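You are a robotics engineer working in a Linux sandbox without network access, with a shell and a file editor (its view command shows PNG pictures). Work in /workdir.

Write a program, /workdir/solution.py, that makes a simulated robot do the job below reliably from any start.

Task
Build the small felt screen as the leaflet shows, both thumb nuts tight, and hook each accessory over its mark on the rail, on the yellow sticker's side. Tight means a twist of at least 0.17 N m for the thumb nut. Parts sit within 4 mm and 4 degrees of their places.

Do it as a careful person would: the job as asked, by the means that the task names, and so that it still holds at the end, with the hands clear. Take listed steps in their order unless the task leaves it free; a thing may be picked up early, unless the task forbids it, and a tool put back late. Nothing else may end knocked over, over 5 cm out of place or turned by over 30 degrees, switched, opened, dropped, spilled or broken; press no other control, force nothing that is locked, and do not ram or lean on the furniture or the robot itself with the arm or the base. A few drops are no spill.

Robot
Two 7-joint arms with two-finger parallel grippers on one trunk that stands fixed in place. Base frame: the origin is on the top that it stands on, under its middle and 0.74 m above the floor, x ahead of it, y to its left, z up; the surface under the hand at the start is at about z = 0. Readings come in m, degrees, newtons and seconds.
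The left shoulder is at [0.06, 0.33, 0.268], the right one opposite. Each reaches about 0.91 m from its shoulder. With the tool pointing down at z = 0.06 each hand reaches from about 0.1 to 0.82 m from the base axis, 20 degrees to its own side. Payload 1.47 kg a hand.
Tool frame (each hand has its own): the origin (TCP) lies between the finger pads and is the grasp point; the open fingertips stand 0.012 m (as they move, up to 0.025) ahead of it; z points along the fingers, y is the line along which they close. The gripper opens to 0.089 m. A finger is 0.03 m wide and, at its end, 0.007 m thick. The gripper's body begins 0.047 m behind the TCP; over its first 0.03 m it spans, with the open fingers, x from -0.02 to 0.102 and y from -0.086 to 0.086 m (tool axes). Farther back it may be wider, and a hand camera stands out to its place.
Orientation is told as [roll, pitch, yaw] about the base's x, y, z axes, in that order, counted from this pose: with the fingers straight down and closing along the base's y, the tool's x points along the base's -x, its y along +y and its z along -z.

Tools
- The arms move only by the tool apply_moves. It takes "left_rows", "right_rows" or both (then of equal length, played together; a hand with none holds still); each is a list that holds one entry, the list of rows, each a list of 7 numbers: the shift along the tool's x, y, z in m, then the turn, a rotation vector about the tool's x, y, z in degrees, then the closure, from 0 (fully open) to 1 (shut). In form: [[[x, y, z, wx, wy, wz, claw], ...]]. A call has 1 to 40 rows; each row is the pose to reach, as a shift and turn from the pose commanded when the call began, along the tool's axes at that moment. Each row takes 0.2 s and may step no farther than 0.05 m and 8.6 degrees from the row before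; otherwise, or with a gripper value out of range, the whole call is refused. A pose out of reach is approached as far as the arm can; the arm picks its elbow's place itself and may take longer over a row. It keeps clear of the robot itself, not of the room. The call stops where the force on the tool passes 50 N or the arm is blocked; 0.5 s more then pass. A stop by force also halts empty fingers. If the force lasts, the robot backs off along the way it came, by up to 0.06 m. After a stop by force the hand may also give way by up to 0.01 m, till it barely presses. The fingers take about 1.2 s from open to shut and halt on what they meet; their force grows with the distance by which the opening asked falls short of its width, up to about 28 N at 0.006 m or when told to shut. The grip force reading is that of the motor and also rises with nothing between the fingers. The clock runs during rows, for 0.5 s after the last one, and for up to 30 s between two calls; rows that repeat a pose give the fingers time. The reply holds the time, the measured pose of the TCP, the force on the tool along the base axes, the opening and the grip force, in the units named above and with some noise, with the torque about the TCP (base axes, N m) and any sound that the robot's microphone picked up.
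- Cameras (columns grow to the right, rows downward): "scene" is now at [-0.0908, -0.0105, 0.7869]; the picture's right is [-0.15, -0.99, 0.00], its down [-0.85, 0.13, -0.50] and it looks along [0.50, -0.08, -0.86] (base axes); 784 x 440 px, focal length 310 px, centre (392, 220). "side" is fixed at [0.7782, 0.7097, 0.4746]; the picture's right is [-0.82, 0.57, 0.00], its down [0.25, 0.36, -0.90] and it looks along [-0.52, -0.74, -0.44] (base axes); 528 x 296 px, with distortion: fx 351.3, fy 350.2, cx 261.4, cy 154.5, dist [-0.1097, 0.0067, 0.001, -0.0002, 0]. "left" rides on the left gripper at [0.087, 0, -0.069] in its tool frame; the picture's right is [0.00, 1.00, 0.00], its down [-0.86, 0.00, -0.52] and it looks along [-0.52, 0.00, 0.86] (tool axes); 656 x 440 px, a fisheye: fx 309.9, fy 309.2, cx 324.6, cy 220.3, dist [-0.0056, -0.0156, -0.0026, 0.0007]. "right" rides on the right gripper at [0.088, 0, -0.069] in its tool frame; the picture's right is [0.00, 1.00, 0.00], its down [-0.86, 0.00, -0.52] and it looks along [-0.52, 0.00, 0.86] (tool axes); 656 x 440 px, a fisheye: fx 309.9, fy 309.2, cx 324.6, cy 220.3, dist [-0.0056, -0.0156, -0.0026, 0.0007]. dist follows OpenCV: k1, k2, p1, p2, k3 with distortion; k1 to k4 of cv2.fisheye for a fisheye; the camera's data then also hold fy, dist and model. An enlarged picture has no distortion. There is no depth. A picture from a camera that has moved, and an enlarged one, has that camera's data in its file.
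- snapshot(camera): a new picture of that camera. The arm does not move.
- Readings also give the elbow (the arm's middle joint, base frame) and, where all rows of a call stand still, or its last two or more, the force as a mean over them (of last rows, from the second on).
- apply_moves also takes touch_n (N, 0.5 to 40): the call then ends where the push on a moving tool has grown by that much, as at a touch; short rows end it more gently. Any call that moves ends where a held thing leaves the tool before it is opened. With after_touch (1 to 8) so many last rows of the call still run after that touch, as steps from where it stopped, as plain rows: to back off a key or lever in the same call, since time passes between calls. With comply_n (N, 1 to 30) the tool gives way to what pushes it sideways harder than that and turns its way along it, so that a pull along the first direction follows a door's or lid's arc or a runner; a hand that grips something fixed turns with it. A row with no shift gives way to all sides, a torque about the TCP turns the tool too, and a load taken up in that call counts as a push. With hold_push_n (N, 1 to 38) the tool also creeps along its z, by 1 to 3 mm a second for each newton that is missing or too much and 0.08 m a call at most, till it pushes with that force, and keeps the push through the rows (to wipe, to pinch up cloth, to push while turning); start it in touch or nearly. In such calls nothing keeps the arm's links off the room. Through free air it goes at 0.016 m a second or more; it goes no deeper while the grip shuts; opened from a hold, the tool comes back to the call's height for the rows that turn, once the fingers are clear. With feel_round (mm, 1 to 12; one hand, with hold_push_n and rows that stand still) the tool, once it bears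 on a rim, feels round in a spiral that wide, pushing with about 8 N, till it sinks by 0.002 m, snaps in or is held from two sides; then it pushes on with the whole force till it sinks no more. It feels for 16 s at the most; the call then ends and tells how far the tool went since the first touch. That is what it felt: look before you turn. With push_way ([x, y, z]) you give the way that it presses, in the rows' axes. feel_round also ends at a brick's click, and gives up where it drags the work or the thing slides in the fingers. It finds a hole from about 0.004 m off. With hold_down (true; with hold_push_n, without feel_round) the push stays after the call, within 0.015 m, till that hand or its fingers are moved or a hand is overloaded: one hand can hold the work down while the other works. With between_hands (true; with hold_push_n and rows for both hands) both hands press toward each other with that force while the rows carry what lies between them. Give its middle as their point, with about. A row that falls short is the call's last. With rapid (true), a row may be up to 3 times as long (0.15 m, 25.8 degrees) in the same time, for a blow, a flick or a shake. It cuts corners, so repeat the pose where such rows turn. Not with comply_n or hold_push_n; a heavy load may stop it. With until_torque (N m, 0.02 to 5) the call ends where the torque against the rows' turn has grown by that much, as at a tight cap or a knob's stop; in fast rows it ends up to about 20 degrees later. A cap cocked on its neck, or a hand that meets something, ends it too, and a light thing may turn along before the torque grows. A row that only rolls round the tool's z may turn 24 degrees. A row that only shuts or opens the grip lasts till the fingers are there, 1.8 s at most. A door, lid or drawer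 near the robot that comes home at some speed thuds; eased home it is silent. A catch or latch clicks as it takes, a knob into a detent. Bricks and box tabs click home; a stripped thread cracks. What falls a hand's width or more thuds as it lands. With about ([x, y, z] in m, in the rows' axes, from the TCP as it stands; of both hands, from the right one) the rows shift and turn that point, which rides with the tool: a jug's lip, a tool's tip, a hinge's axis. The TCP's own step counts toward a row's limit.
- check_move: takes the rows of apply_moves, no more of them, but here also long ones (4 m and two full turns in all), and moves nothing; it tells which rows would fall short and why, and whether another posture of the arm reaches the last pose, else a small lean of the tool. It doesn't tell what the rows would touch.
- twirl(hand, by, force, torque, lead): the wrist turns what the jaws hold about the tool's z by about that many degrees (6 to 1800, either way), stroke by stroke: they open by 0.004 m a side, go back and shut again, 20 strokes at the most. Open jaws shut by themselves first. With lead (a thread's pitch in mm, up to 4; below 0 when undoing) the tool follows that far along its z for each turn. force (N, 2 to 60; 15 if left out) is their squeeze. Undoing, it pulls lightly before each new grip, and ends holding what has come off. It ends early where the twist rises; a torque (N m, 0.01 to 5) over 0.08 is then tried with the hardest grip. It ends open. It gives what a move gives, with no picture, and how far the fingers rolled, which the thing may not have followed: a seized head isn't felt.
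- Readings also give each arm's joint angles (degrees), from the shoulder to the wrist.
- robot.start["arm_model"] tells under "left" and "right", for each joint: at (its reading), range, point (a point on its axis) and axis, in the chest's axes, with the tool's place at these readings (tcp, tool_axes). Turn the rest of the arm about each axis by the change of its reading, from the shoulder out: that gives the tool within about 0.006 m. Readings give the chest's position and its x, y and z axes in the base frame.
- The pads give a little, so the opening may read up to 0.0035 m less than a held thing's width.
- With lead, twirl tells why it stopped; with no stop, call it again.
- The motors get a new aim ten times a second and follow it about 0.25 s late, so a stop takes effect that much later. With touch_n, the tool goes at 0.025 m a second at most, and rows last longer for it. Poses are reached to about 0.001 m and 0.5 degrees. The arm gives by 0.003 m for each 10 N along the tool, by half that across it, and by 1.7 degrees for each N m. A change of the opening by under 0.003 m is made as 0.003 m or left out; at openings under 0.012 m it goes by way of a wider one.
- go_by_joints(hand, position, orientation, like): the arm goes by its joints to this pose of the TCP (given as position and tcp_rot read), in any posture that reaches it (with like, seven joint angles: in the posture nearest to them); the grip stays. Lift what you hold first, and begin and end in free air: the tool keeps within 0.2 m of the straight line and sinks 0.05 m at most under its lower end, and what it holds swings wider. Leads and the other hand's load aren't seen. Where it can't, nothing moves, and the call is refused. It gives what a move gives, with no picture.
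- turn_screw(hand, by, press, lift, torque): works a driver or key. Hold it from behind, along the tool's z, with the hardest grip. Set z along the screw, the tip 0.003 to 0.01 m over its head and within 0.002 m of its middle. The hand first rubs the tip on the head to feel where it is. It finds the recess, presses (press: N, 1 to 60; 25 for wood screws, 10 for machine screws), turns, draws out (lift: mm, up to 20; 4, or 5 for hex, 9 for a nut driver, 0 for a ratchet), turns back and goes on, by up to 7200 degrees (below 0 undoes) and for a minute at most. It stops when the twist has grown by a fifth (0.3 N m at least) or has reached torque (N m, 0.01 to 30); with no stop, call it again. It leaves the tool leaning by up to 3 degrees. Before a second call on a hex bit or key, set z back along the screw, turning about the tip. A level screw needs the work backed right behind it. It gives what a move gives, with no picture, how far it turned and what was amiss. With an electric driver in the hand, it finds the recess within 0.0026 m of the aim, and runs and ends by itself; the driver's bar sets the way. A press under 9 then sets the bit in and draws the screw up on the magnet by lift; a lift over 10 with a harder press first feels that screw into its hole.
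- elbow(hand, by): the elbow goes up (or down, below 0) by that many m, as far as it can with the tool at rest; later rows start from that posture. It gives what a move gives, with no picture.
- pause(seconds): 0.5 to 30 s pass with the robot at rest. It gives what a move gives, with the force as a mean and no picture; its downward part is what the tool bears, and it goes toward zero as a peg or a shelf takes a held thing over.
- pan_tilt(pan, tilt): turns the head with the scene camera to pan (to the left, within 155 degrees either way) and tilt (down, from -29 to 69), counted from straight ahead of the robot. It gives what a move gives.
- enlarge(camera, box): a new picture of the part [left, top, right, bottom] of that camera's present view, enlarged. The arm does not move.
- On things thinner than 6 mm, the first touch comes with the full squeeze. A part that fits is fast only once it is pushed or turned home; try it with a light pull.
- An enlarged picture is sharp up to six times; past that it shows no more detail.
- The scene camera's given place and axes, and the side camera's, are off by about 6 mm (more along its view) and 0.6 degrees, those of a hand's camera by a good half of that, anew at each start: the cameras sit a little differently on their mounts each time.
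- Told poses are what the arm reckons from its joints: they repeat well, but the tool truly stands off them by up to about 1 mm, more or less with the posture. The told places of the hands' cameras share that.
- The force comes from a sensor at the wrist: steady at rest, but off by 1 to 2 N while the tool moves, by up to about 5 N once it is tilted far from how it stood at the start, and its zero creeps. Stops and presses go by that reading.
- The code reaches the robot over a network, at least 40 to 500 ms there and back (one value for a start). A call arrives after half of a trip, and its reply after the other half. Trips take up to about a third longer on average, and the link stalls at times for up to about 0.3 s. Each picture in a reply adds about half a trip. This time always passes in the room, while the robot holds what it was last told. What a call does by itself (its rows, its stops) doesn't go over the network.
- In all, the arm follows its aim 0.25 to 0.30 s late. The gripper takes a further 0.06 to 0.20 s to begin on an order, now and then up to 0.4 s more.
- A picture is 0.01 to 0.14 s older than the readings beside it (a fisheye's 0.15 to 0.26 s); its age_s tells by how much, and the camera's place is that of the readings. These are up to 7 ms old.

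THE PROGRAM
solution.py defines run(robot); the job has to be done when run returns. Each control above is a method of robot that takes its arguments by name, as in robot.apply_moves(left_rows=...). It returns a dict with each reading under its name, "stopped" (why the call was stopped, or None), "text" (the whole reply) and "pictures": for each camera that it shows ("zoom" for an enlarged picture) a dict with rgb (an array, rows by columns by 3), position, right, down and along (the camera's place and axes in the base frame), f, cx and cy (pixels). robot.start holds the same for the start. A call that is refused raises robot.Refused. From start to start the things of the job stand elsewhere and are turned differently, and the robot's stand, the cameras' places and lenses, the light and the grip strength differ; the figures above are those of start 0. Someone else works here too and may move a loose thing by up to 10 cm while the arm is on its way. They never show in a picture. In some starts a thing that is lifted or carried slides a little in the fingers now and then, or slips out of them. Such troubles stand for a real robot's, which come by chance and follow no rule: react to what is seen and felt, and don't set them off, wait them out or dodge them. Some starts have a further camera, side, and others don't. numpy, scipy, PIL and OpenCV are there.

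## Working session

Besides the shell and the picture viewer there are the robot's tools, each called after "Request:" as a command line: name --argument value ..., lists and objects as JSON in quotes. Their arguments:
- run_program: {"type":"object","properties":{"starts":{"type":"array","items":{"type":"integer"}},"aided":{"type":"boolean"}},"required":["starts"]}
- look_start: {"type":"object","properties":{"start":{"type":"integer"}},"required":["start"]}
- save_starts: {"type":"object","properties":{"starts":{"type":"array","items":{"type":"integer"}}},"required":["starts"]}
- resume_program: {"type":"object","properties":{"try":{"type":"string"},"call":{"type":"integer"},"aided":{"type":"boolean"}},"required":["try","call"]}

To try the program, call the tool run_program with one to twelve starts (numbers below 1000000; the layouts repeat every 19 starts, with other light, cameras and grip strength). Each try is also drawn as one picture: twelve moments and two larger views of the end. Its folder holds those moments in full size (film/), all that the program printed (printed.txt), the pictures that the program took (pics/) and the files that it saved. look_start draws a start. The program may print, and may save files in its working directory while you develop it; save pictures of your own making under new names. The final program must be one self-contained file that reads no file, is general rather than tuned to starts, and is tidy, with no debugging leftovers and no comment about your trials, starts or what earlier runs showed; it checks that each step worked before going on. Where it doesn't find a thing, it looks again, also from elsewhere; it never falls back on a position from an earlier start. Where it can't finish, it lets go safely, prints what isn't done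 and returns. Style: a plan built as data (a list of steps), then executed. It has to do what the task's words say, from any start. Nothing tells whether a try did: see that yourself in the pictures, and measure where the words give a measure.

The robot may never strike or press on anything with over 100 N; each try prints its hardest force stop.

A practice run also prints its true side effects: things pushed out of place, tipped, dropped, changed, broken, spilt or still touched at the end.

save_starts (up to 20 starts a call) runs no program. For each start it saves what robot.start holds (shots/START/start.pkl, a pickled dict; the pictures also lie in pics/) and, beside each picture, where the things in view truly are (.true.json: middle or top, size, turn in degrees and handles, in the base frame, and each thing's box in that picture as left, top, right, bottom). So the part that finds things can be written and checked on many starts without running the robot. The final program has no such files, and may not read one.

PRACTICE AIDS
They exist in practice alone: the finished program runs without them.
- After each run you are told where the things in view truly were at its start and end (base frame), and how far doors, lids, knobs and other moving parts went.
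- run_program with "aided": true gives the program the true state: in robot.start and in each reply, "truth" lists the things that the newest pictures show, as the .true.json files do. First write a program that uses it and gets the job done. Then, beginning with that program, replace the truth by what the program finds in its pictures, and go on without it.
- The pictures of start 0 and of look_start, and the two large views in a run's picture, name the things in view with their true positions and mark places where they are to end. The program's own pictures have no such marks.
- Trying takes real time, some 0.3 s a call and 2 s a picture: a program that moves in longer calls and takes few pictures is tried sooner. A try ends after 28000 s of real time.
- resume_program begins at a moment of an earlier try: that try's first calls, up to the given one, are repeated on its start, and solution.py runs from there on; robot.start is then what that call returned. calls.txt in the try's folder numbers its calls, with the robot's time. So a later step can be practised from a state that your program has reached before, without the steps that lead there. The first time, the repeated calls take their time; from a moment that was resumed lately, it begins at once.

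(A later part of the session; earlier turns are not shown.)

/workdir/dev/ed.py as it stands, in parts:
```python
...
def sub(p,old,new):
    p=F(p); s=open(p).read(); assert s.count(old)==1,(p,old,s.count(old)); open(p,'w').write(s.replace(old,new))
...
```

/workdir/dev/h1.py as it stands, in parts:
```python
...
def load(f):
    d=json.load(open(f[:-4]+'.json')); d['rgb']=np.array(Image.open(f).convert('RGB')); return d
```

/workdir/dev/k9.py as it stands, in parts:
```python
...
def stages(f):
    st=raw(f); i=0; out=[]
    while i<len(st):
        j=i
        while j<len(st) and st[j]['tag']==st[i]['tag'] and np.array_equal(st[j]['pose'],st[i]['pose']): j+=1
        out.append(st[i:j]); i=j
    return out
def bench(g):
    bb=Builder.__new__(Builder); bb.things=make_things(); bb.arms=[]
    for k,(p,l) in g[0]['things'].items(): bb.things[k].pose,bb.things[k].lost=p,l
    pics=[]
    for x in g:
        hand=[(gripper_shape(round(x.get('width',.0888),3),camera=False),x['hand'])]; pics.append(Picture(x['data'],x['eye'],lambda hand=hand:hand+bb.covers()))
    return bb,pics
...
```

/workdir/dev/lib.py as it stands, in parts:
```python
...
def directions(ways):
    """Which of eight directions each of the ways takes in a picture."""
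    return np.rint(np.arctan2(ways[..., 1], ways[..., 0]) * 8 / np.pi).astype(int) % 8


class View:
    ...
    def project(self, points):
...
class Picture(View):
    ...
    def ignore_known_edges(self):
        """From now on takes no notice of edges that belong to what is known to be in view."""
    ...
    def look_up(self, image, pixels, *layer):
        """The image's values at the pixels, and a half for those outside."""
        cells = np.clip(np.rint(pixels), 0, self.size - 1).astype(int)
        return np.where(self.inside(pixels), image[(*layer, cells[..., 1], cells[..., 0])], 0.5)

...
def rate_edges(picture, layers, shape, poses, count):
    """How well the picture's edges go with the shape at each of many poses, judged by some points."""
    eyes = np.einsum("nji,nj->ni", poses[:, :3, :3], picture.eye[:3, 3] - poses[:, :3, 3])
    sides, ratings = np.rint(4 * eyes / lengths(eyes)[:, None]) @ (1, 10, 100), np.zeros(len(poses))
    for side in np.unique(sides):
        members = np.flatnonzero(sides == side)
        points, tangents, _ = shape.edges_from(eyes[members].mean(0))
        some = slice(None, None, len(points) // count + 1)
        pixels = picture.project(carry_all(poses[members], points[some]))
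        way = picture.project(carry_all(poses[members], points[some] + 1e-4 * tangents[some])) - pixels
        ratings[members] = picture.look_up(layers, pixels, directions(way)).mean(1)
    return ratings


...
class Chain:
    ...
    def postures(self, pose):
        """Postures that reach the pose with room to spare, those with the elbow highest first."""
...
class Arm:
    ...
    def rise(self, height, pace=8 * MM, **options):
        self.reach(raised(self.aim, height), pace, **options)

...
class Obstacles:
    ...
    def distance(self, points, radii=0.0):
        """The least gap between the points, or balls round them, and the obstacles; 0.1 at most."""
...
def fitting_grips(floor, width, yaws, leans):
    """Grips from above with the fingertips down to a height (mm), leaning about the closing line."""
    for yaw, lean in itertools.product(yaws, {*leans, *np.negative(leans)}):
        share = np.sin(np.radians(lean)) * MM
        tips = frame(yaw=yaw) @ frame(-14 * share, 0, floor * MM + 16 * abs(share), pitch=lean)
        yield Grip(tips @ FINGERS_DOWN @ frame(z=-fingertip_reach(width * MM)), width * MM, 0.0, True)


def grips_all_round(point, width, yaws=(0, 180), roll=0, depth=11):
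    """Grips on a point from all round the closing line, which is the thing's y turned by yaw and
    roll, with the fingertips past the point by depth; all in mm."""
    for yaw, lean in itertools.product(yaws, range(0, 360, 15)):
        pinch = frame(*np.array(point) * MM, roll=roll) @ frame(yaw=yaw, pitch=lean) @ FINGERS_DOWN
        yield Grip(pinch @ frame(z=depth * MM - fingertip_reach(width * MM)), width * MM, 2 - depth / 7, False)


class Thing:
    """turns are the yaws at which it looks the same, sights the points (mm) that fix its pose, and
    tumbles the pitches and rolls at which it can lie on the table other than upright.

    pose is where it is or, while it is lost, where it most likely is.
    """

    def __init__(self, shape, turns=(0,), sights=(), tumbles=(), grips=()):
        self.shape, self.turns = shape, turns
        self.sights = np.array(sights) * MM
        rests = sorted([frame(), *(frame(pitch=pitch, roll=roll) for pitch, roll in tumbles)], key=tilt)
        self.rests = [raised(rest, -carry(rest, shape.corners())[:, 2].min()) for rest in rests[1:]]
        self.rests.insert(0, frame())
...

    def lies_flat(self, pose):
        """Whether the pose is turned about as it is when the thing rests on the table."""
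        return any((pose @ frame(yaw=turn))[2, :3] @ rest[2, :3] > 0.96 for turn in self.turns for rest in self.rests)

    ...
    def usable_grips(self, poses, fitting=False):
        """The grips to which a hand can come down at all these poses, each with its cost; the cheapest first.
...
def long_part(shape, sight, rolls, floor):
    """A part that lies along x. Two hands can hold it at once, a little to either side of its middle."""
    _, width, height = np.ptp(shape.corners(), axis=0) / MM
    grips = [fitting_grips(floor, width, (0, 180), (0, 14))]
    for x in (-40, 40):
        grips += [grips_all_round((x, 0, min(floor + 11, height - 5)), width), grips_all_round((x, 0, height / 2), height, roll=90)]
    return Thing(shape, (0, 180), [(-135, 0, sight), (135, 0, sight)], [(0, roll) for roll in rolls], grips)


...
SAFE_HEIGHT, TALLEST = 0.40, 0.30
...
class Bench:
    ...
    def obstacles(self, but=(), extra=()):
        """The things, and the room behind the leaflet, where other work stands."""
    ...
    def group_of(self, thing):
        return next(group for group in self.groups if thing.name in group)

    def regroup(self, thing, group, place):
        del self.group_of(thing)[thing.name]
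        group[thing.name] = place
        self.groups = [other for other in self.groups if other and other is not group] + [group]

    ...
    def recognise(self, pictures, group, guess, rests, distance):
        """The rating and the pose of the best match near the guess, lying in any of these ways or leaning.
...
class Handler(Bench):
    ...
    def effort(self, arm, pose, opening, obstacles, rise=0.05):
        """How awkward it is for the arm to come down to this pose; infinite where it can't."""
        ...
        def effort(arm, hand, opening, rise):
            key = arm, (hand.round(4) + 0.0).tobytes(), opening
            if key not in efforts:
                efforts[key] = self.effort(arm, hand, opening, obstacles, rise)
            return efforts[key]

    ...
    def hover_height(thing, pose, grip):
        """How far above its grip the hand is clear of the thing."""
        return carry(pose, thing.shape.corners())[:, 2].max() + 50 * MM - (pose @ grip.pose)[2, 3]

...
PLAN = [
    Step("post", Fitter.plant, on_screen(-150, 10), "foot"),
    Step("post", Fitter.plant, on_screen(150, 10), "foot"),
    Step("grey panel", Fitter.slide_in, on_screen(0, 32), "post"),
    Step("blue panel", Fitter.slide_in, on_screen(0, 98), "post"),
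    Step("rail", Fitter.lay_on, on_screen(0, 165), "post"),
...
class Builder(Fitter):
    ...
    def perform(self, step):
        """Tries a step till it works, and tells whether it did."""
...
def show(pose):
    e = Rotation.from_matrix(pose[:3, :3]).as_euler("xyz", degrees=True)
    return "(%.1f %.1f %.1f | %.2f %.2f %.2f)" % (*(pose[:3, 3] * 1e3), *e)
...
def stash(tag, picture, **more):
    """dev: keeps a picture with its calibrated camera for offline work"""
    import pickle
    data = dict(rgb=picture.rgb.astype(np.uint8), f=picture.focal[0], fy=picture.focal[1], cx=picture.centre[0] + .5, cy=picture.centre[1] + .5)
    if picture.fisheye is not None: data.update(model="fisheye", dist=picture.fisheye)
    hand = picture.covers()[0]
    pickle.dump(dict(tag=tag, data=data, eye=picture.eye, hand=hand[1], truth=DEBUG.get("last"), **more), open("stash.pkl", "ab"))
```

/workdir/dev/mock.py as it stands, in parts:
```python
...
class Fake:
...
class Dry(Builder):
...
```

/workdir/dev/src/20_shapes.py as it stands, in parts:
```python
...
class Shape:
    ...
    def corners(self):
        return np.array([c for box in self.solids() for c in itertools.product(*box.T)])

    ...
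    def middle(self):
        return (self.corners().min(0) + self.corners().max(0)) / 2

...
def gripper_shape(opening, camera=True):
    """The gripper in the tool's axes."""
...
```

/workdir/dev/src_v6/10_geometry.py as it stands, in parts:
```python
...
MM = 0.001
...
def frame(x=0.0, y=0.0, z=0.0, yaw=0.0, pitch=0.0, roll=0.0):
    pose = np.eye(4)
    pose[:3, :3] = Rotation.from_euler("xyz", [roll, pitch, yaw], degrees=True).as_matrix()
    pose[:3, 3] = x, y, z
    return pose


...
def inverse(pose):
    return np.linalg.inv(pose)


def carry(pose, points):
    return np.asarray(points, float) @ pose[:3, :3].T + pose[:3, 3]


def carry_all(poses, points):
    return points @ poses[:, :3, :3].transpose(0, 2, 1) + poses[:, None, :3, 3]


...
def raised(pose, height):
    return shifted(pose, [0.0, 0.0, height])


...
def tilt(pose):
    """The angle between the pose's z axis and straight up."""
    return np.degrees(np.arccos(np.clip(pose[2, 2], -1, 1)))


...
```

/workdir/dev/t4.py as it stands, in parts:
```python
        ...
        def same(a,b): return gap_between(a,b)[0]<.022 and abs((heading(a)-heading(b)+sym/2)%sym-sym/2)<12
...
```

```bash
cd /workdir && cat dev/src/50_bench.py
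```

```text
# ---------------------------------------------------------------- getting about and finding things

SAFE_HEIGHT, TALLEST = 0.40, 0.30
ON_TABLE = (5, 5, 0.7, 0.1, 0.1, 4)
FROM_AFAR = (5, 5, 3, 0.1, 0.1, 4)
LEANING = (5, 5, 8, 6, 6, 4)
OVERLOOKS = (30, -10, -45), (55, 10, -28, -60)


class Bench:
    """The arms and what is known of the things; moves the hands through free space and looks."""

    def __init__(self, robot):
        self.robot = robot
        self.arms = [Arm(robot, "right"), Arm(robot, "left")]
        self.things = make_things()
        self.groups = [dict(group) for group in GROUPS]
        self.body = {arm: self.body_seen_by(arm) for arm in self.arms}

    def other(self, arm):
        return self.arms[arm is self.arms[0]]

    def standing(self, but=()):
        held = [arm.load for arm in self.arms]
        return [thing for thing in self.things.values()
                if thing.pose is not None and thing not in held and thing not in but]

    def covers(self):
        return [(thing.shape, thing.pose) for thing in self.standing(self.lost())]

    def lost(self):
        return [thing for thing in self.things.values() if thing.lost]

    def body_seen_by(self, arm):
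        """What an arm has to keep clear of on the robot: the head's mast and the other arm at rest."""
        body, other = Obstacles(), self.other(arm)
        body.add(frame(), (-0.03, 0, 0), (0, 0, 0.8), 0.045)
        body.add(frame(), (0, -0.03, 0.1), (0.07, 0.03, 0.17))
        body.add(frame(*other.chain.shoulder[:2]), (0, 0, 0), (0, 0, 0.15), 0.068)
        body.add(frame(*other.chain.shoulder), (0, 0, -0.06), (0, 0, 0), 0.12)
        return body.add_limbs(other.chain, other.chain.postures(self.lookout(other, 70))[0])

    def obstacles(self, but=(), extra=()):
        """The things, and the room behind the leaflet, where other work stands."""
        obstacles = Obstacles()
        for shape, pose in [(thing.shape, thing.pose) for thing in self.standing(but)] + list(extra):
            obstacles.add_thing(shape, pose)
        if self.things["leaflet"].pose is not None:
            obstacles.add(self.things["leaflet"].pose, (-0.9, 0.1, 0), (0.9, 0.6, TALLEST))
        return obstacles

    def clearance(self, arm, postures, obstacles, opening=None, loaded=True):
        """The least gap that the arm, its gripper and its load keep at these postures."""
        tools, limbs = arm.chain.tool_poses(postures), arm.chain.limbs(postures)
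        hand = carry_all(tools, gripper_shape(round(arm.width if opening is None else opening, 3)).skin)
        lowest = hand[..., 2].min()
        gaps = [obstacles.distance(hand), obstacles.distance(*limbs), self.body[arm].distance(hand),
                self.body[arm].distance(*limbs), arm.base.distance(hand)]
        if loaded and arm.load:
            load = carry_all(tools @ arm.hold, arm.load.shape.skin)
            gaps += [obstacles.distance(load), self.body[arm].distance(load), arm.base.distance(load)]
            lowest = min(lowest, load[..., 2].min())
        return min(*gaps, 10 * lowest, lowest + 15 * MM)

    def crowding(self, arm, poses):
        """What speaks against poses near the robot itself: that it keeps the hand from one of
        them, or from going a little farther back."""
        hand = carry_all(np.array(poses), gripper_shape(0.04).skin)
        if min(self.body[arm].distance(hand), arm.base.distance(hand)) > 40 * MM:
            return 0
        self.park(self.other(arm))
        return next((cost for cost, back in ((12, 0), (2, 10 * MM))
                     if not all(arm.may_reach(shifted(pose, (-back, 0, 0))) for pose in poses)), 0)

    def overhead(self, arm, joints, height, pull):
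        """A posture like this one with the hand at least so high, and drawn toward the roomy middle
        of its range by the share pull, or by more if it takes that."""
        pose = arm.chain.tool_poses(joints)[0]
        if pose[2, 3] >= height and not pull:
            return joints
        inward = (0.44, 0.6 * arm.chain.shoulder[1]) - pose[:2, 3]
        for share in np.linspace(pull, 1, 5):
            postures = arm.chain.postures(shifted(pose, [*share * inward, max(0, height - pose[2, 3])]))
            postures = [posture for posture in postures if np.abs(posture - joints).max() < 100]
            if postures:
                return min(postures, key=lambda posture: lengths(posture - joints))
        return joints

    def gap_along(self, arm, stops, obstacles):
        legs = [np.linspace(a, b, int(np.abs(b - a).max() / 3) + 2) for a, b in zip(stops, stops[1:])]
        return min(self.clearance(arm, leg, obstacles) for leg in legs)

    def sidestep(self, arm, joints, obstacles):
        """A posture a little way off that has more room round it and above it."""
        pose, least = arm.chain.tool_poses(joints)[0], min(5 * MM, self.clearance(arm, joints, obstacles) - 0.5 * MM)
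        ways = [frame(yaw=yaw, pitch=-pitch)[:3, 0] for yaw in range(0, 360, 45) for pitch in (10, 55)]
        best = -np.inf, joints
        for way in [-pose[:3, 2], *ways]:
            posture = min(arm.chain.postures(shifted(pose, 0.06 * way)), key=lambda p: lengths(p - joints), default=joints)
            if np.abs(posture - joints).max() < 40 and self.gap_along(arm, [joints, posture], obstacles) > least:
                room = self.gap_along(arm, [posture, self.overhead(arm, posture, 0.3, 0)], obstacles)
                best = max(best, (room + self.clearance(arm, posture, obstacles), posture), key=lambda step: step[0])
        return best[1]

    def routes(self, arm, goal):
        """Ways to the pose, from direct to roundabout, each with its stops, its least gap and
        the gap wished for."""
        other = self.other(arm)
        obstacles = self.obstacles(extra=other.hand_and_load()).add_limbs(other.chain, other.joints)
        if self.things["leaflet"].pose is None:
            obstacles.add(frame(), (0.25, -1.2, 0), (1.2, 1.2, TALLEST))
        hang = carry(arm.hold, arm.load.shape.corners())[:, 2].max() if arm.load else 0.025
        lowest = 0.115 + hang if gap_between(arm.pose, goal)[0] > 0.08 else 0.0
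        heights = [lowest, *(height for height in (0.22, 0.3, 0.38, 0.46) if height > lowest)]
        climbs = [(first, second) for first, second in itertools.combinations_with_replacement(heights, 2)
                  if arm.load or first == second]
        ends = sorted(arm.chain.postures(goal), key=lambda end: abs(end[2]) + abs(end[6] - arm.joints[6]) / 8)[:2]
        way_out, ways_in = [arm.joints], [[end] for end in ends]
        for _ in range(3):
            for pulls, way_in in itertools.product(((0, 0), (0.4, 0), (0, 0.4), (0.4, 0.4), (0.9, 0.9)), ways_in):
                tightest = self.clearance(arm, [arm.joints, way_in[-1]], obstacles)
                for first, second in climbs:
                    stops = [*way_out, self.overhead(arm, way_out[-1], first, pulls[0]),
                             self.overhead(arm, way_in[0], second, pulls[1]), *way_in]
                    gap = self.gap_along(arm, stops, obstacles)
                    if gap >= min(3 * MM, max(tightest, min(0, self.clearance(arm, arm.joints, obstacles))) - 1 * MM):
                        yield stops, gap, min(25 * MM, 0.8 * tightest)
            way_out.append(self.sidestep(arm, way_out[-1], obstacles))
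            ways_in = [[self.sidestep(arm, way_in[0], obstacles), *way_in] for way_in in ways_in]

    def travel(self, arm, goal):
        """Takes the hand to the pose by the lowest way that keeps well clear of everything."""
        best = -np.inf, None
        for stops, gap, enough in self.routes(arm, goal):
            best = max(best, (gap, stops), key=lambda route: route[0])
            if gap >= enough > 0:
                break
        log("travel", arm.side, show(goal), "gap", best[0])  #D
        if best[1] is None:
            raise Setback(f"there is no free way for the {arm.side} hand")
        for stop in best[1][1:]:
            if np.abs(stop - arm.joints).max() > 3:
                arm.swing(stop)
        arm.reach(goal)

    def lookout(self, arm, azimuth):
        """The pose high over the table from which a hand overlooks it, turned outward by azimuth."""
        x, y = arm.chain.shoulder[:2]
        return frame(x, y, SAFE_HEIGHT, azimuth * np.sign(y)) @ frame(0.4, yaw=180, pitch=22) @ FINGERS_DOWN

    def park(self, arm):
        goal = self.lookout(arm, 70)
        if gap_between(arm.pose, goal)[0] > 0.02:
            self.travel(arm, goal)

    def viewpoint(self, arm, point, yaw, distance, aside):
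        """A free pose from which the hand's camera sees the point, as near to this yaw as can be.
        The hand stays ahead of the trunk and, while something is lost, above all that can stand on the table."""
        obstacles, screens = self.obstacles(), self.obstacles(self.lost())
        least = 0.04, -np.inf, 0.23 if self.lost() else 0.0
        ray = np.array([-0.3, aside, 1.0]) / np.hypot(1.044, aside)
        turns = [(turn, tilt, more) for turn in (0, 180, 45, -45, 90, -90, 135, -135)
                 for tilt in (0, -18, 18, -35, 35) for more in (0, 0.04, 0.09, 0.16)]
        for turn, tilt, more in sorted(turns, key=lambda t: min(abs(t[0]), 70) / 25 + abs(t[1]) / 18 + t[2] / 0.05):
            pose = frame(*point, yaw + turn, tilt) @ FINGERS_DOWN @ frame(*-(arm.mount[:3, 3] + (distance + more) * ray))
            postures, eye = arm.chain.postures(pose), (pose @ arm.mount)[:3, 3]
            if (len(postures) and all(pose[:3, 3] > least) and self.clearance(arm, postures[0], obstacles) > 18 * MM
                    and screens.distance(np.linspace(eye, point, 30)[:-6]) > 4 * MM
                    and not self.crowding(arm, [pose])):
                return pose
        raise Setback(f"the {arm.side} hand's camera cannot get near enough")

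    def look(self, arm, point, yaw, distance, margin, aside=0.0):
        self.travel(arm, self.viewpoint(arm, point, yaw, distance, aside))
        return arm.photograph(self.covers, point, margin)

    def best_match(self, pictures, shape, guess, distance, angle, doubt=ON_TABLE):
        """The rating and the pose near the guess that goes best with the pictures."""
        starts = [guess]
        for picture in pictures:
            starts += itertools.islice(search(picture, shape, guess, distance, angle), 2)
        poses = [fit(pictures, shape, start, doubt, 3 * MM) for start in starts]
        best = max(((likeness(pictures, shape, pose), pose) for pose in poses),
                   key=lambda match: match[0] - lengths(carry(match[1] - guess, shape.middle)))
        for picture in pictures * (len(pictures) < 4): dump("match", picture, (shape, best[1]))  #D
        log("match", best[0], show(best[1]), "moved", show(inverse(guess) @ best[1]))  #D
        return best

    def group_shape(self, group):
        if len(group) == 1 and np.allclose(group[leader(group)], frame()):
            return self.things[leader(group)].shape
        shape = Shape()
        for name, place in group.items():
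            shape.include(self.things[name].shape, place)
        return shape

    def set_group(self, group, pose):
        for name, place in group.items():
            self.things[name].pose, self.things[name].lost = pose @ place, False

    def group_of(self, thing):
        return next(group for group in self.groups if thing.name in group)

    def regroup(self, thing, group, place):
        del self.group_of(thing)[thing.name]
        group[thing.name] = place
        self.groups = [other for other in self.groups if other and other is not group] + [group]

    def lose(self, thing, reason):
        """Has the thing looked for again, and apart from it what it stood with."""
        for name in self.group_of(thing):
            self.things[name].lost = True
        self.regroup(thing, {}, frame())
        return Mishap(f"the {thing.name} {reason}")

    def overlook(self, azimuths):
        """Pictures of the table from high up, by both hands' cameras."""
        pictures = []
        for arm in self.arms:
            self.park(self.other(arm))
            for azimuth in azimuths:
                self.travel(arm, self.lookout(arm, azimuth))
                pictures.append(arm.photograph(self.covers))
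        return pictures

    def pick_out(self, pictures, group, rests):
        """The poses on the whole table that look like the group; the best first, by how well the
        pictures agree on them."""
        thing, shape = self.things[leader(group)], self.group_shape(group)
        others, finds = self.obstacles(self.lost()), []
        for (index, picture), rest in itertools.product(enumerate(pictures), rests):
            starts = search(picture, shape, shifted(rest, (0.42, -0.1, 0)), 0.7, 180 * thing.shows_yaw(rest))
            free = (start for start in itertools.islice(starts, 40) if self.has_room(shape, start, others, 11 * MM))
            for start in itertools.islice(free, 3):
                pose = fit([picture], shape, start, FROM_AFAR, 4 * MM)
                pose[2] = start[2]
                seen = fit([picture], shape, pose, FROM_AFAR, 3 * MM)
                rating, in_view = picture.edge_agreement(shape, seen)
                rating *= picture.colour_agreement(shape, seen) * min(1, in_view / 0.7)
                finds.append((rating * (1 - picture.spill(shape, pose)) ** 2, index, pose))

        def score(rating, _, pose):
            return rating * sum(max([rating ** 2 for rating, source, other in finds
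                                     if source == index and thing.offset(pose, other) < 30 * MM], default=0)
                                for index in range(len(pictures)))

        ranked = []
        for find in sorted(finds, key=lambda find: -score(*find)):
            if score(*find) > 0.02 and all(lengths(carry(find[2] - pose, shape.middle)) > 30 * MM for pose in ranked):
                ranked.append(find[2])
                if len(ranked) < 4: log("pick out", thing.name, score(*find), show(find[2]))  #D
        return ranked

    def recognise(self, pictures, group, guess, rests, distance):
        """The rating and the pose of the best match near the guess, lying in any of these ways or leaning.
        The top counts extra, since little else tells a post from one turned end for end."""
        thing, shape = self.things[leader(group)], self.group_shape(group)
        others, middle = self.obstacles(self.lost()), carry(guess, shape.middle)
        top = shape.above(shape.corners()[:, 2].max() - 21 * MM)

        def plausible(pose):
            in_view = np.mean([picture.edge_agreement(shape, pose)[1] for picture in pictures])
            spill = np.mean([picture.spill(shape, pose) for picture in pictures])
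            outline = 1.2 - spill if shape.colour in HUES else 1
            return min(1, in_view / 0.4) * outline * self.has_room(shape, pose, others, 7 * MM)

        def rating(pose):
            return likeness(pictures, shape, pose) * (0.8 + 0.5 * likeness(pictures, top, pose)) * plausible(pose)

        def is_borne(pose):
            skin = carry(pose, shape.skin)
            lowest = skin[:, 2].min()
            return lowest > -2.5 * MM and (others.distance(skin) < 4 * MM or (lowest < 2.5 * MM and thing.lies_flat(pose)))

        starts = [guess] + [shifted(rest, (middle - carry(rest, shape.middle)) * (1, 1, 0))
                            for rest in rests if np.abs(rest[2] - guess[2]).max() > 0.003]
        poses = [self.best_match(pictures, shape, start, distance, 180 * thing.shows_yaw(start))[1] for start in starts]
        starts = sorted(poses, key=rating)[-3:] if len(pictures) > 1 else []
        if len(rests) > 1:
            finds = itertools.islice(search_leaning(pictures, shape, middle, distance + 15 * MM), 40)
            starts += itertools.islice(filter(plausible, finds), 6)
        leaning = [fit(pictures, shape, start, LEANING, 6 * MM, frame(*carry(start, shape.middle))) for start in starts]
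        options = [(1.0, pose) for pose in poses] + [(0.88, pose) for pose in leaning if is_borne(pose)]
        log("recognise", thing.name, *["%.2f%s%.0f" % (rating(p), ":" if f == 1 else "L", tilt(p)) for f, p in options])  #D
        _, pose = max(options, key=lambda option: option[0] * rating(option[1]) * (1.15 if tilt(option[1]) < 10 else 1))
        return rating(pose), pose

    @staticmethod
    def has_room(shape, pose, others, overlap):
        """Whether the shape at the pose reaches no deeper than overlap into other things, and isn't one of them."""
        return (others.distance(carry(pose, shape.skin)) > -overlap
                and others.distance(carry(pose, shape.solids().mean(1))) > -3.5 * MM)

    def inspect(self, group, pose, rests, distance):
        """Searches round the pose in a wide view, or in three if it may have tumbled, and checks
        the find in two from either side. Gives the group's pose if it is there."""
        shape = self.group_shape(group)
        radius = lengths(shape.corners() - shape.middle).max()
        arm = min(self.arms, key=lambda arm: abs(lengths((pose[:3, 3] - arm.chain.shoulder)[:2]) - 0.35))
        self.park(self.other(arm))
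        sides, tumbled = [-0.35, 0.35], len(rests) > 1
        stages = [(distance, [0, *sides]), (25 * MM, sides)] if tumbled else [(distance, [0]), (15 * MM, sides)]
        for distance, asides in stages:
            middle = carry(pose, shape.middle)
            try:
                pictures = [self.look(arm, middle, heading(pose), 0.33 - middle[2] / 2, radius + distance, aside)
                            for aside in asides]
            except Setback:
                return None
            for picture in pictures if tumbled else []:
                picture.ignore_known_edges()
            rating, pose = self.recognise(pictures, group, pose, rests, distance)
            log("INSPECT" + str(len(asides)), leader(group), rating, show(pose), off_truth(self.things[leader(group)], pose @ group[leader(group)]))  #D
            for picture in pictures: dump("inspect", picture, (shape, pose)); stash(leader(group), picture, pose=pose, width=arm.width, things={k: (t.pose, t.lost) for k, t in self.things.items()}, stage=len(asides), distance=distance)  #D
        return pose if rating > 0.5 else None

    def guesses(self, group, rests):
        """Where a group may be and how far from there: where it was last, then wherever it seems
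        to be in pictures of the whole table, then in more of them from elsewhere."""
        name, pictures = leader(group), []
        if self.things[name].pose is not None:
            yield self.things[name].pose @ inverse(group[name]), 0.13
        for azimuths in OVERLOOKS:
            for picture in self.overlook(azimuths):
                picture.ignore_known_edges()
                pictures.append(picture)
            yield from ((pose, 0.06) for pose in self.pick_out(pictures, group, rests)[:4])

    def locate(self, group, rests):
        """Makes sure where a group is, and tells whether it was found; if not, it stays lost."""
        for name in group:
            self.things[name].lost = True
        for guess, distance in self.guesses(group, rests):
            pose = self.inspect(group, guess, rests, distance)
            if pose is not None:
                self.set_group(group, pose)
                return True
        return False

    def survey(self):
        """Finds the things and sets the hands' cameras right."""
        for arm in self.arms:
            arm.rise(SAFE_HEIGHT - arm.pose[2, 3], 20 * MM)
            arm.call("elbow", hand=arm.side, by=0.3)
        pictures = []
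        for azimuths in OVERLOOKS:
            missing = [group for group in self.groups if self.things[leader(group)].pose is None]
            pictures += self.overlook(azimuths) if missing else []
            for group in missing:
                for pose in self.pick_out(pictures, group, [frame()])[:1]:
                    self.set_group(group, pose)
        for name in ("leaflet", "foot"):
            if self.things[name].pose is None:
                raise Setback(f"the {name} is not to be seen")
        for arm in self.arms[::-1]:
            self.calibrate(arm)
        for group in self.groups[2:]:
            self.locate(group, [frame()])

    def calibrate(self, arm):
        """Corrects the camera's mount by views of the foot, or of a nearer thing, from all round."""
        self.park(self.other(arm))
        handy = arm.chain.shoulder * (1, 0.5, 0) + (0.35, 0, 0)
        nearest = sorted((thing for thing in self.standing() if thing.shape.colour in HUES),
                         key=lambda thing: lengths(thing.pose[:3, 3] - handy))
        for thing in [self.things["foot"], *nearest]:
            point = min(carry(thing.pose, thing.sights), key=lambda point: lengths(point - handy))
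            if lengths((point - arm.chain.shoulder)[:2]) > 0.58:
                continue
            pictures, poses = [], []
            for turn, distance in ((0, 0.3), (90, 0.17), (180, 0.3), (270, 0.17), (180, 0.17)):
                try:
                    picture = self.look(arm, point, heading(thing.pose) + turn, distance, distance / 2.5)
                except Setback:
                    continue
                rating, pose = self.best_match([picture], thing.shape, thing.pose, 25 * MM, 5, (5, 5, 4, 0.4, 0.4, 3))
                if rating > 0.4:
                    pictures.append(picture)
                    poses.append(pose)
            if len(pictures) >= 3:
                correction, thing.pose = fit_mount(pictures, thing.shape, poses)
                arm.mount = arm.mount @ correction
                return
        raise Setback(f"the {arm.side} hand's camera could not be set right")
```

```bash
cd /workdir/dev && python3 - <<'E'
from ed import *
sub('30','''        some = slice(None, None, len(points) // count + 1)
        pixels = picture.project(carry_all(poses[members], points[some]))
        way = picture.project(carry_all(poses[members], points[some] + 1e-4 * tangents[some])) - pixels
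        ratings[members] = picture.look_up(layers, pixels, directions(way)).mean(1)
''','''        if len(points):
            some = slice(None, None, len(points) // count + 1)
            pixels = picture.project(carry_all(poses[members], points[some]))
            way = picture.project(carry_all(poses[members], points[some] + 1e-4 * tangents[some])) - pixels
            ratings[members] = picture.look_up(layers, pixels, directions(way)).mean(1)
''')
E
cd .. && python3 dev/build.py --lib >/dev/null; cd dev; cat > k16.py <<'E'
from mock import *
import warnings; warnings.simplefilter('ignore')
def F(x,y,z,r,p,yw): return frame(x*MM,y*MM,z*MM,yw,p,r)
CASES={134:('ck_step2','blue panel',3,F(391.7,-295.1,0,0,0,-90.26)),136:('ck_step1','grey panel',2,F(256.3,-28.8,5.1,89.98,0,-94.96)),137:('ck_step2','blue panel',3,F(177.8,24.4,73.8,161.12,0.32,123.25))}
def setup(s):
    c,name,k,pose=CASES[s]
    ck=pickle.load(open('/workdir/runs/047_start%d/%s.pkl'%(s,c),'rb'))
    r=Fake(ck['start']); b=r.b=Dry(r)
    for kk,p in ck['things'].items(): b.things[kk].pose=p
    b.groups=ck['groups']; b.built=b.group_of(b.things['foot'])
    for a in b.arms: a.rise(SAFE_HEIGHT-a.pose[2,3],20*MM)
    th=b.things[name]; b.regroup(th,{},frame()); th.pose=pose
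    return b,th,PLAN[k]
if __name__=='__main__':
  for s in CASES:
    b,th,step=setup(s); pose=th.pose
    print('==',s,'in foot',lib.show(inverse(b.foot)@pose),'foot',lib.show(b.foot))
    ob=b.obstacles([th])
    for c,g in th.usable_grips([pose,raised(pose,.1)])[:10]:
        h=pose@g.pose
        print('  %.1f'%c,lib.show(g.pose),g.opening,'lean %.0f'%(180-tilt(h)),[round(b.effort(a,h,g.opening,ob,b.hover_height(th,pose,g)),1) for a in b.arms],'%.1f'%(1e3*ob.distance(carry(h,gripper_shape(g.opening).skin))),[len(a.chain.postures(h)) for a in b.arms])
E
python3 k16.py; grep -n "def frame" -A8 src/10_geometry.py; grep -n "def gripper_shape" -B2 -A32 src/20_shapes.py; grep -n "def panel_shape" -A14 src/20_shapes.py
```

```text
== 134 in foot (-82.3 62.0 -0.2 | 0.02 0.05 0.41) foot (328.7 -376.7 0.3 | -0.02 -0.05 -90.67)
  0.0 (0.0 0.0 63.0 | 180.00 0.00 180.00) 0.022 lean 0 [inf, inf] -4.2 [5, 4]
  0.0 (0.0 0.0 63.0 | 180.00 0.00 -0.00) 0.022 lean 0 [inf, inf] -4.2 [5, 5]
  0.4 (-40.0 0.0 63.0 | 180.00 0.00 180.00) 0.022 lean 0 [inf, inf] -4.5 [5, 4]
  0.4 (-40.0 0.0 63.0 | 180.00 0.00 -0.00) 0.022 lean 0 [inf, inf] -4.5 [5, 5]
  0.4 (40.0 0.0 63.0 | 180.00 0.00 180.00) 0.022 lean 0 [inf, inf] -3.9 [5, 0]
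  0.4 (40.0 0.0 63.0 | 180.00 0.00 -0.00) 0.022 lean 0 [inf, inf] -3.9 [5, 0]
  1.0 (-2.7 0.0 66.1 | 180.00 14.00 180.00) 0.022 lean 14 [inf, inf] -4.2 [5, 4]
  1.0 (2.7 0.0 66.1 | 180.00 -14.00 180.00) 0.022 lean 14 [inf, inf] -4.1 [5, 0]
  1.0 (2.7 -0.0 66.1 | 180.00 14.00 -0.00) 0.022 lean 14 [inf, inf] -4.1 [5, 0]
  1.0 (-2.7 0.0 66.1 | 180.00 -14.00 -0.00) 0.022 lean 14 [inf, inf] -4.2 [5, 5]
== 136 in foot (-2.6 -23.6 5.3 | 89.98 0.02 -0.71) foot (279.6 -33.1 -0.2 | 0.00 -0.02 -94.25)
  1.7 (-40.0 17.7 33.0 | 90.00 0.00 0.00) 0.079 lean 0 [inf, inf] -3.0 [3, 5]
  1.7 (-40.0 17.7 33.0 | -90.00 -0.00 180.00) 0.079 lean 0 [inf, inf] -3.0 [5, 5]
  1.7 (40.0 17.7 33.0 | 90.00 0.00 0.00) 0.079 lean 0 [inf, inf] -3.0 [5, 5]
  1.7 (40.0 17.7 33.0 | -90.00 -0.00 180.00) 0.079 lean 0 [inf, inf] -3.0 [5, 4]
  4.1 (-35.9 19.4 33.0 | 90.00 0.00 15.00) 0.079 lean 15 [inf, inf] -3.1 [2, 5]
  4.1 (-35.9 19.4 33.0 | -90.00 -0.00 -165.00) 0.079 lean 15 [inf, inf] -3.1 [5, 5]
  4.1 (44.1 19.4 33.0 | 90.00 0.00 15.00) 0.079 lean 15 [inf, inf] -3.1 [3, 5]
  4.1 (44.1 19.4 33.0 | -90.00 -0.00 -165.00) 0.079 lean 15 [inf, inf] -3.1 [5, 4]
  4.1 (-44.1 19.4 33.0 | 90.00 -0.00 -15.00) 0.079 lean 15 [inf, inf] -3.1 [4, 5]
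  4.1 (-44.1 19.4 33.0 | -90.00 0.00 165.00) 0.079 lean 15 [inf, inf] -3.1 [5, 4]
== 137 in foot (73.0 -6.6 73.9 | 161.10 0.27 4.17) foot (207.5 -42.7 0.0 | 0.01 0.05 119.08)
  3.1 (-40.0 0.0 35.0 | 0.00 0.00 0.00) 0.038 lean 19 [inf, inf] -4.4 [5, 5]
  3.1 (-40.0 0.0 35.0 | 0.00 0.00 180.00) 0.038 lean 19 [inf, inf] -4.4 [0, 5]
  3.1 (40.0 0.0 35.0 | 0.00 0.00 0.00) 0.038 lean 19 [inf, inf] -5.0 [5, 5]
  3.1 (40.0 0.0 35.0 | 0.00 0.00 180.00) 0.038 lean 19 [inf, inf] -5.0 [0, 5]
  3.4 (-43.6 0.0 35.5 | 0.00 15.00 0.00) 0.038 lean 24 [inf, inf] -4.5 [2, 5]
  3.4 (-43.6 0.0 35.5 | 0.00 -15.00 180.00) 0.038 lean 24 [inf, inf] -4.5 [2, 5]
  3.4 (36.4 0.0 35.5 | 0.00 15.00 0.00) 0.038 lean 24 [inf, inf] -4.3 [5, 5]
  3.4 (-36.4 -0.0 35.5 | 0.00 15.00 180.00) 0.038 lean 24 [inf, inf] -4.4 [0, 5]
  3.4 (43.6 0.0 35.5 | 0.00 -15.00 0.00) 0.038 lean 24 [inf, inf] -4.6 [5, 5]
  3.4 (43.6 -0.0 35.5 | 0.00 15.00 180.00) 0.038 lean 24 [inf, inf] -4.2 [1, 5]
36:def frame(x=0.0, y=0.0, z=0.0, yaw=0.0, pitch=0.0, roll=0.0):
37-    pose = np.eye(4)
38-    pose[:3, :3] = Rotation.from_euler("xyz", [roll, pitch, yaw], degrees=True).as_matrix()
39-    pose[:3, 3] = x, y, z
40-    return pose
41-
42-
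43-def nudge(vector):
44-    """The pose of a shift and a rotation vector in radians, or the poses of a list of them."""
269-
270-@functools.lru_cache(None)
271:def gripper_shape(opening, camera=True):
272-    """The gripper in the tool's axes."""
273-    shape, tip, inner = Shape(), fingertip_reach(opening) / MM, opening / 2 / MM
274-    for side in (-1, 1):
275-        for half, ys, zs in ((16, (0, 7), (tip - 42, tip)), (10, (7, 13), (tip - 42, tip - 10)),
276-                             (16, (4, 18), (tip - 70, tip - 40)), (8, (18, 50 - inner / 6), (-85, tip - 50))):
277-            shape.box((-half, half), sorted(side * (inner + y) for y in ys), zs, "")
278-    shape.box((-26, 32), (-52, 52), (-85, -47), "")
279-    shape.box((-37, 37), (-52, 52), (-160, -85), "")
280-    shape.box((-57, -37), (-20, 20), (-122, -81), "")
281-    if camera:
282-        shape.box((37, 80), (-6, 6), (-128, -88), "")
283-        shape.box((77, 113), (-13, 13), (-101, -65), "")
284-    return shape
285-
286-
173:def panel_shape(colour, thickness=9):
174-    shape = Shape(colour if colour in HUES else None)
175-    shape.box(span(0, 284), span(0, thickness), (0, 66), inset=0.1)
176-    shape.paint(colour, (0, -132, 132, -90, 90, -45, 45), (0,), (63, 35))
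177-    return shape
178-
179-
180-def rail_shape():
181-    shape = Shape()
182-    shape.box(span(0, 330), span(0, 20), (0, 14), inset=0.25)
183-    for x, z in itertools.product((-150, 150), (0, 14)):
184-        shape.circle(x, 0, z, 4.25, 12)
185-    for x in (-96, -32, 32, 96):
186-        shape.rectangle(span(x, 16), span(0, 9), 14.1)
187-    shape.marks = [("dark" if x % 64 else "light", np.array([x, 0, 14]) * MM) for x in (32, 64, 0, -96, 96, -32)]
```

```bash
cd /workdir && grep -nE "^recognise|INSPECT" runs/047_start136/log.txt | tail -n 4 | cut -c1-200;  grep -nE "^recognise|INSPECT" runs/047_start137/log.txt | tail -n 4 | cut -c1-200; cat dev/k9.py | head -40; cat dev/k12.py; grep -n "class Obstacles" -A48 dev/src/20_shapes.py
```

```text
501:recognise grey panel 0.14:0 0.17:0 0.94:90 0.15L2 0.18L2 0.71L99 0.84L106 0.97L74 0.97L74 0.96L74 0.91L75 0.97L74
502:INSPECT3 grey panel 0.94 (255.8 -29.7 4.9 | 89.99 -0.04 -94.87) OFF true-est 0.1 8.1 -0.1 tilt 74/90.0
513:recognise grey panel 0.89:90 0.21:0 0.21L1 0.86L99 0.81L73 0.73L106 0.98L106 0.82L73 0.83L73 0.98L106
514:INSPECT2 grey panel 0.89 (256.3 -28.8 5.1 | 89.98 -0.06 -94.96) OFF true-est 1.1 7.9 0.3 tilt 74/90.0
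636:recognise blue panel 0.14:0 0.05:90
637:INSPECT3 blue panel 0.14 (172.6 28.6 0.2 | 0.00 -0.01 122.44) OFF true-est -6.6 -12.9 8.8 tilt 19/0.0
647:recognise blue panel 0.23:0 0.03:90 0.52L4 0.72L161 0.71L161 0.71L161 0.71L161 0.42L161 0.71L161
648:INSPECT2 blue panel 0.72 (177.8 24.4 73.8 | 161.12 0.32 123.25) true-est -0.2 -0.1 0.6 tilt 19/161.1
from k6 import *
def stages(f):
    st=raw(f); i=0; out=[]
    while i<len(st):
        j=i
        while j<len(st) and st[j]['tag']==st[i]['tag'] and np.array_equal(st[j]['pose'],st[i]['pose']): j+=1
        out.append(st[i:j]); i=j
    return out
def bench(g):
    bb=Builder.__new__(Builder); bb.things=make_things(); bb.arms=[]
    for k,(p,l) in g[0]['things'].items(): bb.things[k].pose,bb.things[k].lost=p,l
    pics=[]
    for x in g:
        hand=[(gripper_shape(round(x.get('width',.0888),3),camera=False),x['hand'])]; pics.append(Picture(x['data'],x['eye'],lambda hand=hand:hand+bb.covers()))
    return bb,pics
if __name__=='__main__':
    ims=[]
    for f in sorted(glob.glob('/workdir/runs/045*/stash.pkl')):
        for n,g in enumerate(stages(f)):
            if 'post' in g[0]['tag'] and 'holder' not in g[0]['tag'] and g[0]['stage']==2:
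                tr,m=near(g[0]); d=lengths(tr['centre']-m) if tr else 9
                bb,pics=bench(g); th=bb.things[g[0]['tag']]; r=likeness(pics,th.shape,g[0]['pose'])
                print(f[18:27],n,'d%.0f'%(d*1e3),'t%.0f'%tilt(g[0]['pose']),'z%.0f'%(m[2]*1e3),'%.2f'%r)
                if d>.012 and r>.4:
                    im=overlay(pics[0],[(th.shape,g[0]['pose'])]); cv2.putText(im,f[23:27]+' %d'%n,(10,50),0,1.5,(255,0,0),3); ims.append(im)
    sheet(ims,4,400)
from k6 import *
import k6
plain=Builder.recognise
def rec(self,pics,*a):
    for p in pics: p.ignore_known_edges()
    return plain(self,pics,*a[:-1],.025)
Builder.recognise=rec
if __name__=='__main__':
    cases=[]; seen=set()
    for f in sorted(glob.glob('/workdir/runs/*/stash.pkl')):
        if '/045' in f: continue
        st=raw(f); i=0
        while i+2<len(st):
            a,b,c=st[i:i+3]
            if a['tag']==b['tag']==c['tag'] and 'pose' in c and np.array_equal(b['pose'],c['pose']) and not np.array_equal(a['pose'],b['pose']):
                if a['tag'] in T and T[a['tag']].grips and 'post' not in a['tag']:
                    tr,m=near(c)
                    if tr and lengths(tr['centre']-m)<.04 and tr['tilt']>2 and (f,tuple(tr['centre'])) not in seen:
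                        seen.add((f,tuple(tr['centre']))); cases.append((f,i,a,b,c))
                i+=3
            else: i+=1
    print(len(cases),flush=True)
    n=0
    for o in Pool(2).imap(job,cases):
        n+=1
        if o.startswith('BAD'): print(o[:190],flush=True)
    print('done',n)
```

```bash
cd /workdir/dev && python3 - <<'E'
from ed import *
sub('45','''    """turns are the yaws at which it looks the same, sights the points (mm) that fix its pose, and
    tumbles the pitches and rolls at which it can lie on the table other than upright.
''','''    """turns are the yaws at which it looks the same, sights the points (mm) that fix its pose, and
    tumbles the pitches and rolls at which it can lie on the table other than upright. One that
    can't lie on its head although it is a plain slab looks the same that way up.
''') if 0 else None
sub('45','''    def lies_flat(self, pose):''','''    def righted(self, pose):
        """The pose, or for a panel that seems to stand on its head, the upright one that looks the same."""
        if "panel" in self.name and tilt(pose) > 90:
            return pose @ frame(*2 * self.shape.middle, roll=180)
        return pose

    def lies_flat(self, pose):''')
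sub('45','''    """A part that lies along x. Two hands can hold it at once, a little to either side of its middle."""
    _, width, height = np.ptp(shape.corners(), axis=0) / MM
    grips = [fitting_grips(floor, width, (0, 180), (0, 14))]
    for x in (-40, 40):
        grips += [grips_all_round((x, 0, min(floor + 11, height - 5)), width), grips_all_round((x, 0, height / 2), height, roll=90)]
''','''    """A part that lies along x. Two hands can hold it at once, a little to either side of its middle;
    where nothing else is free, it is taken near an end."""
    _, width, height = np.ptp(shape.corners(), axis=0) / MM
    grips = [fitting_grips(floor, width, (0, 180), (0, 14))]
    for x, cost in ((-40, 0), (40, 0), (-90, 2), (90, 2), (-128, 4), (128, 4)):
        pinches = itertools.chain(grips_all_round((x, 0, min(floor + 11, height - 5)), width),
                                  grips_all_round((x, 0, height / 2), height, roll=90))
        grips.append([replace(grip, cost=grip.cost + cost) for grip in pinches])
''')
sub('50','''        def is_borne(pose):
            skin = carry(pose, shape.skin)
            lowest = skin[:, 2].min()
            return lowest > -2.5 * MM and (others.distance(skin) < 4 * MM or (lowest < 2.5 * MM and thing.lies_flat(pose)))
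''','''        def gap(pose):
            return others.distance(carry(pose, shape.skin))

        def is_borne(pose):
            lowest = carry(pose, shape.skin)[:, 2].min()
            return lowest > -2.5 * MM and (gap(pose) < 4 * MM or (lowest < 2.5 * MM and thing.lies_flat(pose)))
''')
sub('50','''        options = [(1.0, pose) for pose in poses] + [(0.88, pose) for pose in leaning if is_borne(pose)]
''','''        options = [(0.88 if gap(pose) < 0.5 * MM and tilt(pose) > 10 else 1.0, pose) for pose in poses]
        options += [(0.88, thing.righted(pose)) for pose in leaning if is_borne(pose)]
''')
E
cd .. && python3 dev/build.py --lib > /dev/null; cd dev; grep -n "middle" src/20_shapes.py | head; cat > k17.py <<'E'
from k16 import *
import k16
CASES[136]=('ck_step1','grey panel',2,None)
from k9 import stages,bench
def job(s):
    g=[g for g in stages('/workdir/runs/047_start%d/stash.pkl'%s)][-1]
    bb,pics=bench(g); name=g[0]['tag']; bb.groups=[{name:frame()}]
    for p in pics: p.ignore_known_edges()
    LOG.clear()
    r,pose=bb.recognise(pics,{name:frame()},g[0]['pose'],bb.things[name].rests,.025)
    out='%d %.2f %s tilt %.0f\n'%(s,r,lib.show(pose),tilt(pose))+''.join(l[:200]+'\n' for l in LOG if l.startswith('recog'))
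    CASES[s]=CASES[s][:3]+(pose,)
    b,th,step=setup(s); LOG.clear(); t=time.process_time()
    ok=b.perform(step)
    return out+'%s %.0fs\n'%(ok,time.process_time()-t)+'\n'.join('    '+l[:130] for l in LOG if l.startswith(('TAKE','SETBACK','set down')))
from multiprocessing import Pool
for x in Pool(2).imap(job,list(CASES)): print(x,flush=True)
E
timeout 560 python3 k17.py
```

```text
93:    def middle(self):
139:def span(middle, size):
140:    return middle - size / 2, middle + size / 2
205:    """The origin lies under the middle of the hook's gap, and y points to the hook's lip."""
134 1.22 (391.7 -295.1 1.2 | 0.05 -0.11 -90.26) tilt 0
True 2s

136 1.30 (223.4 -25.9 0.0 | 0.00 0.00 0.00) tilt 0
True 0s

137 1.39 (186.8 30.1 0.0 | 0.00 0.00 0.00) tilt 0
True 13s
```

```bash
cd /workdir/dev && cat mock.py | head -70; cat k6.py | head -24
```

```text
"""kinematic mock: plans the whole job on the true poses, no vision"""
import sys,pickle,json,glob,time,os; sys.path.insert(0,'/workdir/dev')
import lib
from lib import *
LOG=[]
def mlog(*a,level=1): LOG.append(' '.join(str(np.round(x,3).tolist() if isinstance(x,(np.ndarray,float)) else x) for x in a))
lib.log=mlog; lib.dump=lambda *a:None; lib.print=lambda *a:None
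lib.fit=lambda pictures,shape,guess,*a,**k:guess; lib.best_fit=lambda pictures,shape,guesses,*a:guesses[0]
lib.rate=lib.likeness=lambda *a:1.0
class Fake:
    class Refused(Exception): pass
    def __init__(s,start):
        s.start=start; s.ch={k:Chain(start,k) for k in('left','right')}
        s.j={k:np.array(start[k+'_joint angles'],float) for k in s.ch}; s.w={k:.0888 for k in s.ch}; s.n=0; s.b=None; s.path=0
    def reply(s,stopped=None):
        s.n+=1; r={'stopped':stopped,'fingers rolled':2100}
        for k in s.ch:
            p=s.ch[k].tool_poses(s.j[k])[0]
            r.update({k+'_position':p[:3,3],k+'_tcp_rot':Rotation.from_matrix((p@FINGERS_DOWN)[:3,:3]).as_euler('xyz',degrees=True),k+'_joint angles':s.j[k],k+'_force':[0,0,0],k+'_torque':[0,0,0],k+'_width':s.w[k]})
        return r
    def track(s,k,pose):
        c=s.ch[k]; j=s.j[k].copy()
        for _ in range(4):
            links=c.links(j)[0]; tool=links[6]@c.tool
            ax=np.einsum('jab,jb->ja',links[:,:3,:3],c.axes); pt=np.einsum('jab,jb->ja',links[:,:3,:3],c.points)+links[:,:3,3]
            e=np.r_[pose[:3,3]-tool[:3,3],.2*Rotation.from_matrix(pose[:3,:3]@tool[:3,:3].T).as_rotvec()]
            J=np.c_[np.cross(ax,tool[:3,3]-pt),.2*ax].T
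            j=np.clip(j+np.degrees(J.T@np.linalg.solve(J@J.T+1e-6*np.eye(6),e)),c.limits[:,0],c.limits[:,1])
        s.j[k]=j
    def apply_moves(s,**kw):
        k='left' if 'left_rows' in kw else 'right'; rows=kw[k+'_rows'][0]; p0=s.ch[k].tool_poses(s.j[k])[0]
        caller=sys._getframe(4).f_code.co_name
        touch=caller in('level_on','press_home','set_down') and kw.get('touch_n') and sys._getframe(3).f_locals.get('rest')==0
        arm=next(a for a in s.b.arms if a.side==k)
        for r in rows[::3]+rows[-1:]: s.track(k,arm.aim@nudge(np.r_[r[:3],np.radians(r[3:6])]))
        if touch: s.track(k,raised(s.ch[k].tool_poses(s.j[k])[0],4*MM))
        s.w[k]=(s.w[k] if arm.load else s.b.choice.grip.width) if rows[-1][6]==1 else (1-rows[-1][6])*.0888
        return s.reply('touch' if touch else None)
    def go_by_joints(s,hand,like,**k): s.j[hand]=np.array(like); return s.reply()
    def check_move(s,**kw):
        k='left' if 'left_rows' in kw else 'right'; r=kw[k+'_rows'][0][-1]; arm=next(a for a in s.b.arms if a.side==k)
        p=arm.aim@nudge(np.r_[r[:3],np.radians(r[3:6])]); s.asked=getattr(s,'asked',0)+1
        return {'text':'every row is in reach' if min(lengths((p[:3,3]-c.shoulder)[:2]) for c in s.ch.values())>.107 else 'no'}
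    def twirl(s,hand,**k): s.w[hand]=.036; return s.reply('rose to the torque')
Arm.photograph=lambda *a,**k:None
class Dry(Builder):
    def best_match(s,pictures,shape,guess,*a,**k): return 1.0,guess
    def grasp(s,arm,thing,grip): s.choice=Choice(grip=grip); Builder.grasp(arm,thing,grip)
    def inspect(s,group,guess,rests,distance): return guess
def layout(n):
    start=pickle.load(open('/workdir/shots/%d/start.pkl'%n,'rb')); T=[]
    for f in glob.glob('/workdir/shots/%d/pics/*.true.json'%n):
        for t in json.load(open(f))['things']:
            if not any(t['name']==o['name'] and t['centre']==o['centre'] for o in T): T.append(t)
    r=Fake(start); b=r.b=Dry(r)
    foot=next(t for t in T if t['name']=='screen foot')
    for t in sorted(T,key=lambda t:lengths(np.array(t['centre'][:2])-(.4,0))):
        name={'screen foot':'foot','grooved post':'post','grey felt panel':'grey panel','blue felt panel':'blue panel','top rail':'rail','thumb nut':'nut'}.get(t['name'],t['name'])
        th=next((x for x in b.things.values() if x.name.endswith(name) and x.pose is None),None)
        if th is None: continue
        c=th.shape.corners(); mid=(c.min(0)+c.max(0))/2*(1,1,0)
        th.pose=frame(*t['centre'][:2],.012 if name in('post','grey panel','blue panel') else 0,t['yaw']+90*(name=='panel holder'))@frame(*-mid)
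    for a in b.arms: a.rise(SAFE_HEIGHT-a.pose[2,3],20*MM)
    return b
def one(n,prepare=None):
    LOG.clear(); t=time.process_time(); b=layout(n); done=0
    miss=[k for k,x in b.things.items() if x.pose is None]
    for k,step in enumerate(PLAN):
        if prepare: prepare(b,k,step)
        if not b.perform(step): break
from h3 import *
import time,warnings; warnings.simplefilter('ignore')
from multiprocessing import Pool
def raw(f):
    out=[]
    with open(f,'rb') as h:
        while True:
            try: out.append(pickle.load(h))
            except EOFError: return out
T=make_things()
def near(x):
    th=T[x['tag']]; word=th.name.split()[0 if 'panel' in th.name else -1]; m=carry(x['pose'],th.shape.middle)
    c=[t for t in x['truth'] or [] if word in t['name'] and 'holder' not in t['name']]
    return min(c,key=lambda t:lengths(t['centre']-m),default=None),m
def job(c):
    f,i,a,b,c_=c; th=T[a['tag']]
    bb=Builder.__new__(Builder); bb.things=make_things(); bb.arms=[]
    ck=pickle.load(open(f.replace('stash','ck_survey'),'rb')) if os.path.exists(f.replace('stash','ck_survey')) else {'things':{}}
    for k in('foot','post holder','panel holder'): bb.things[k].pose=ck['things'].get(k)
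    pics=[]
    for x in (b,c_):
        hand=[(gripper_shape(round(x.get('width',.0888),3),camera=False),x['hand'])]; pics.append(Picture(x['data'],x['eye'],lambda hand=hand:hand+bb.covers()))
    L=[]; lib.dump=lambda *a:None; lib.log=lambda *a,**k:(L.extend(a[2:]) if a[0]=='recognise' else None)
    t0=time.time(); r,pose=bb.recognise(pics,{th.name:frame()},a['pose'],th.rests,.015)
```

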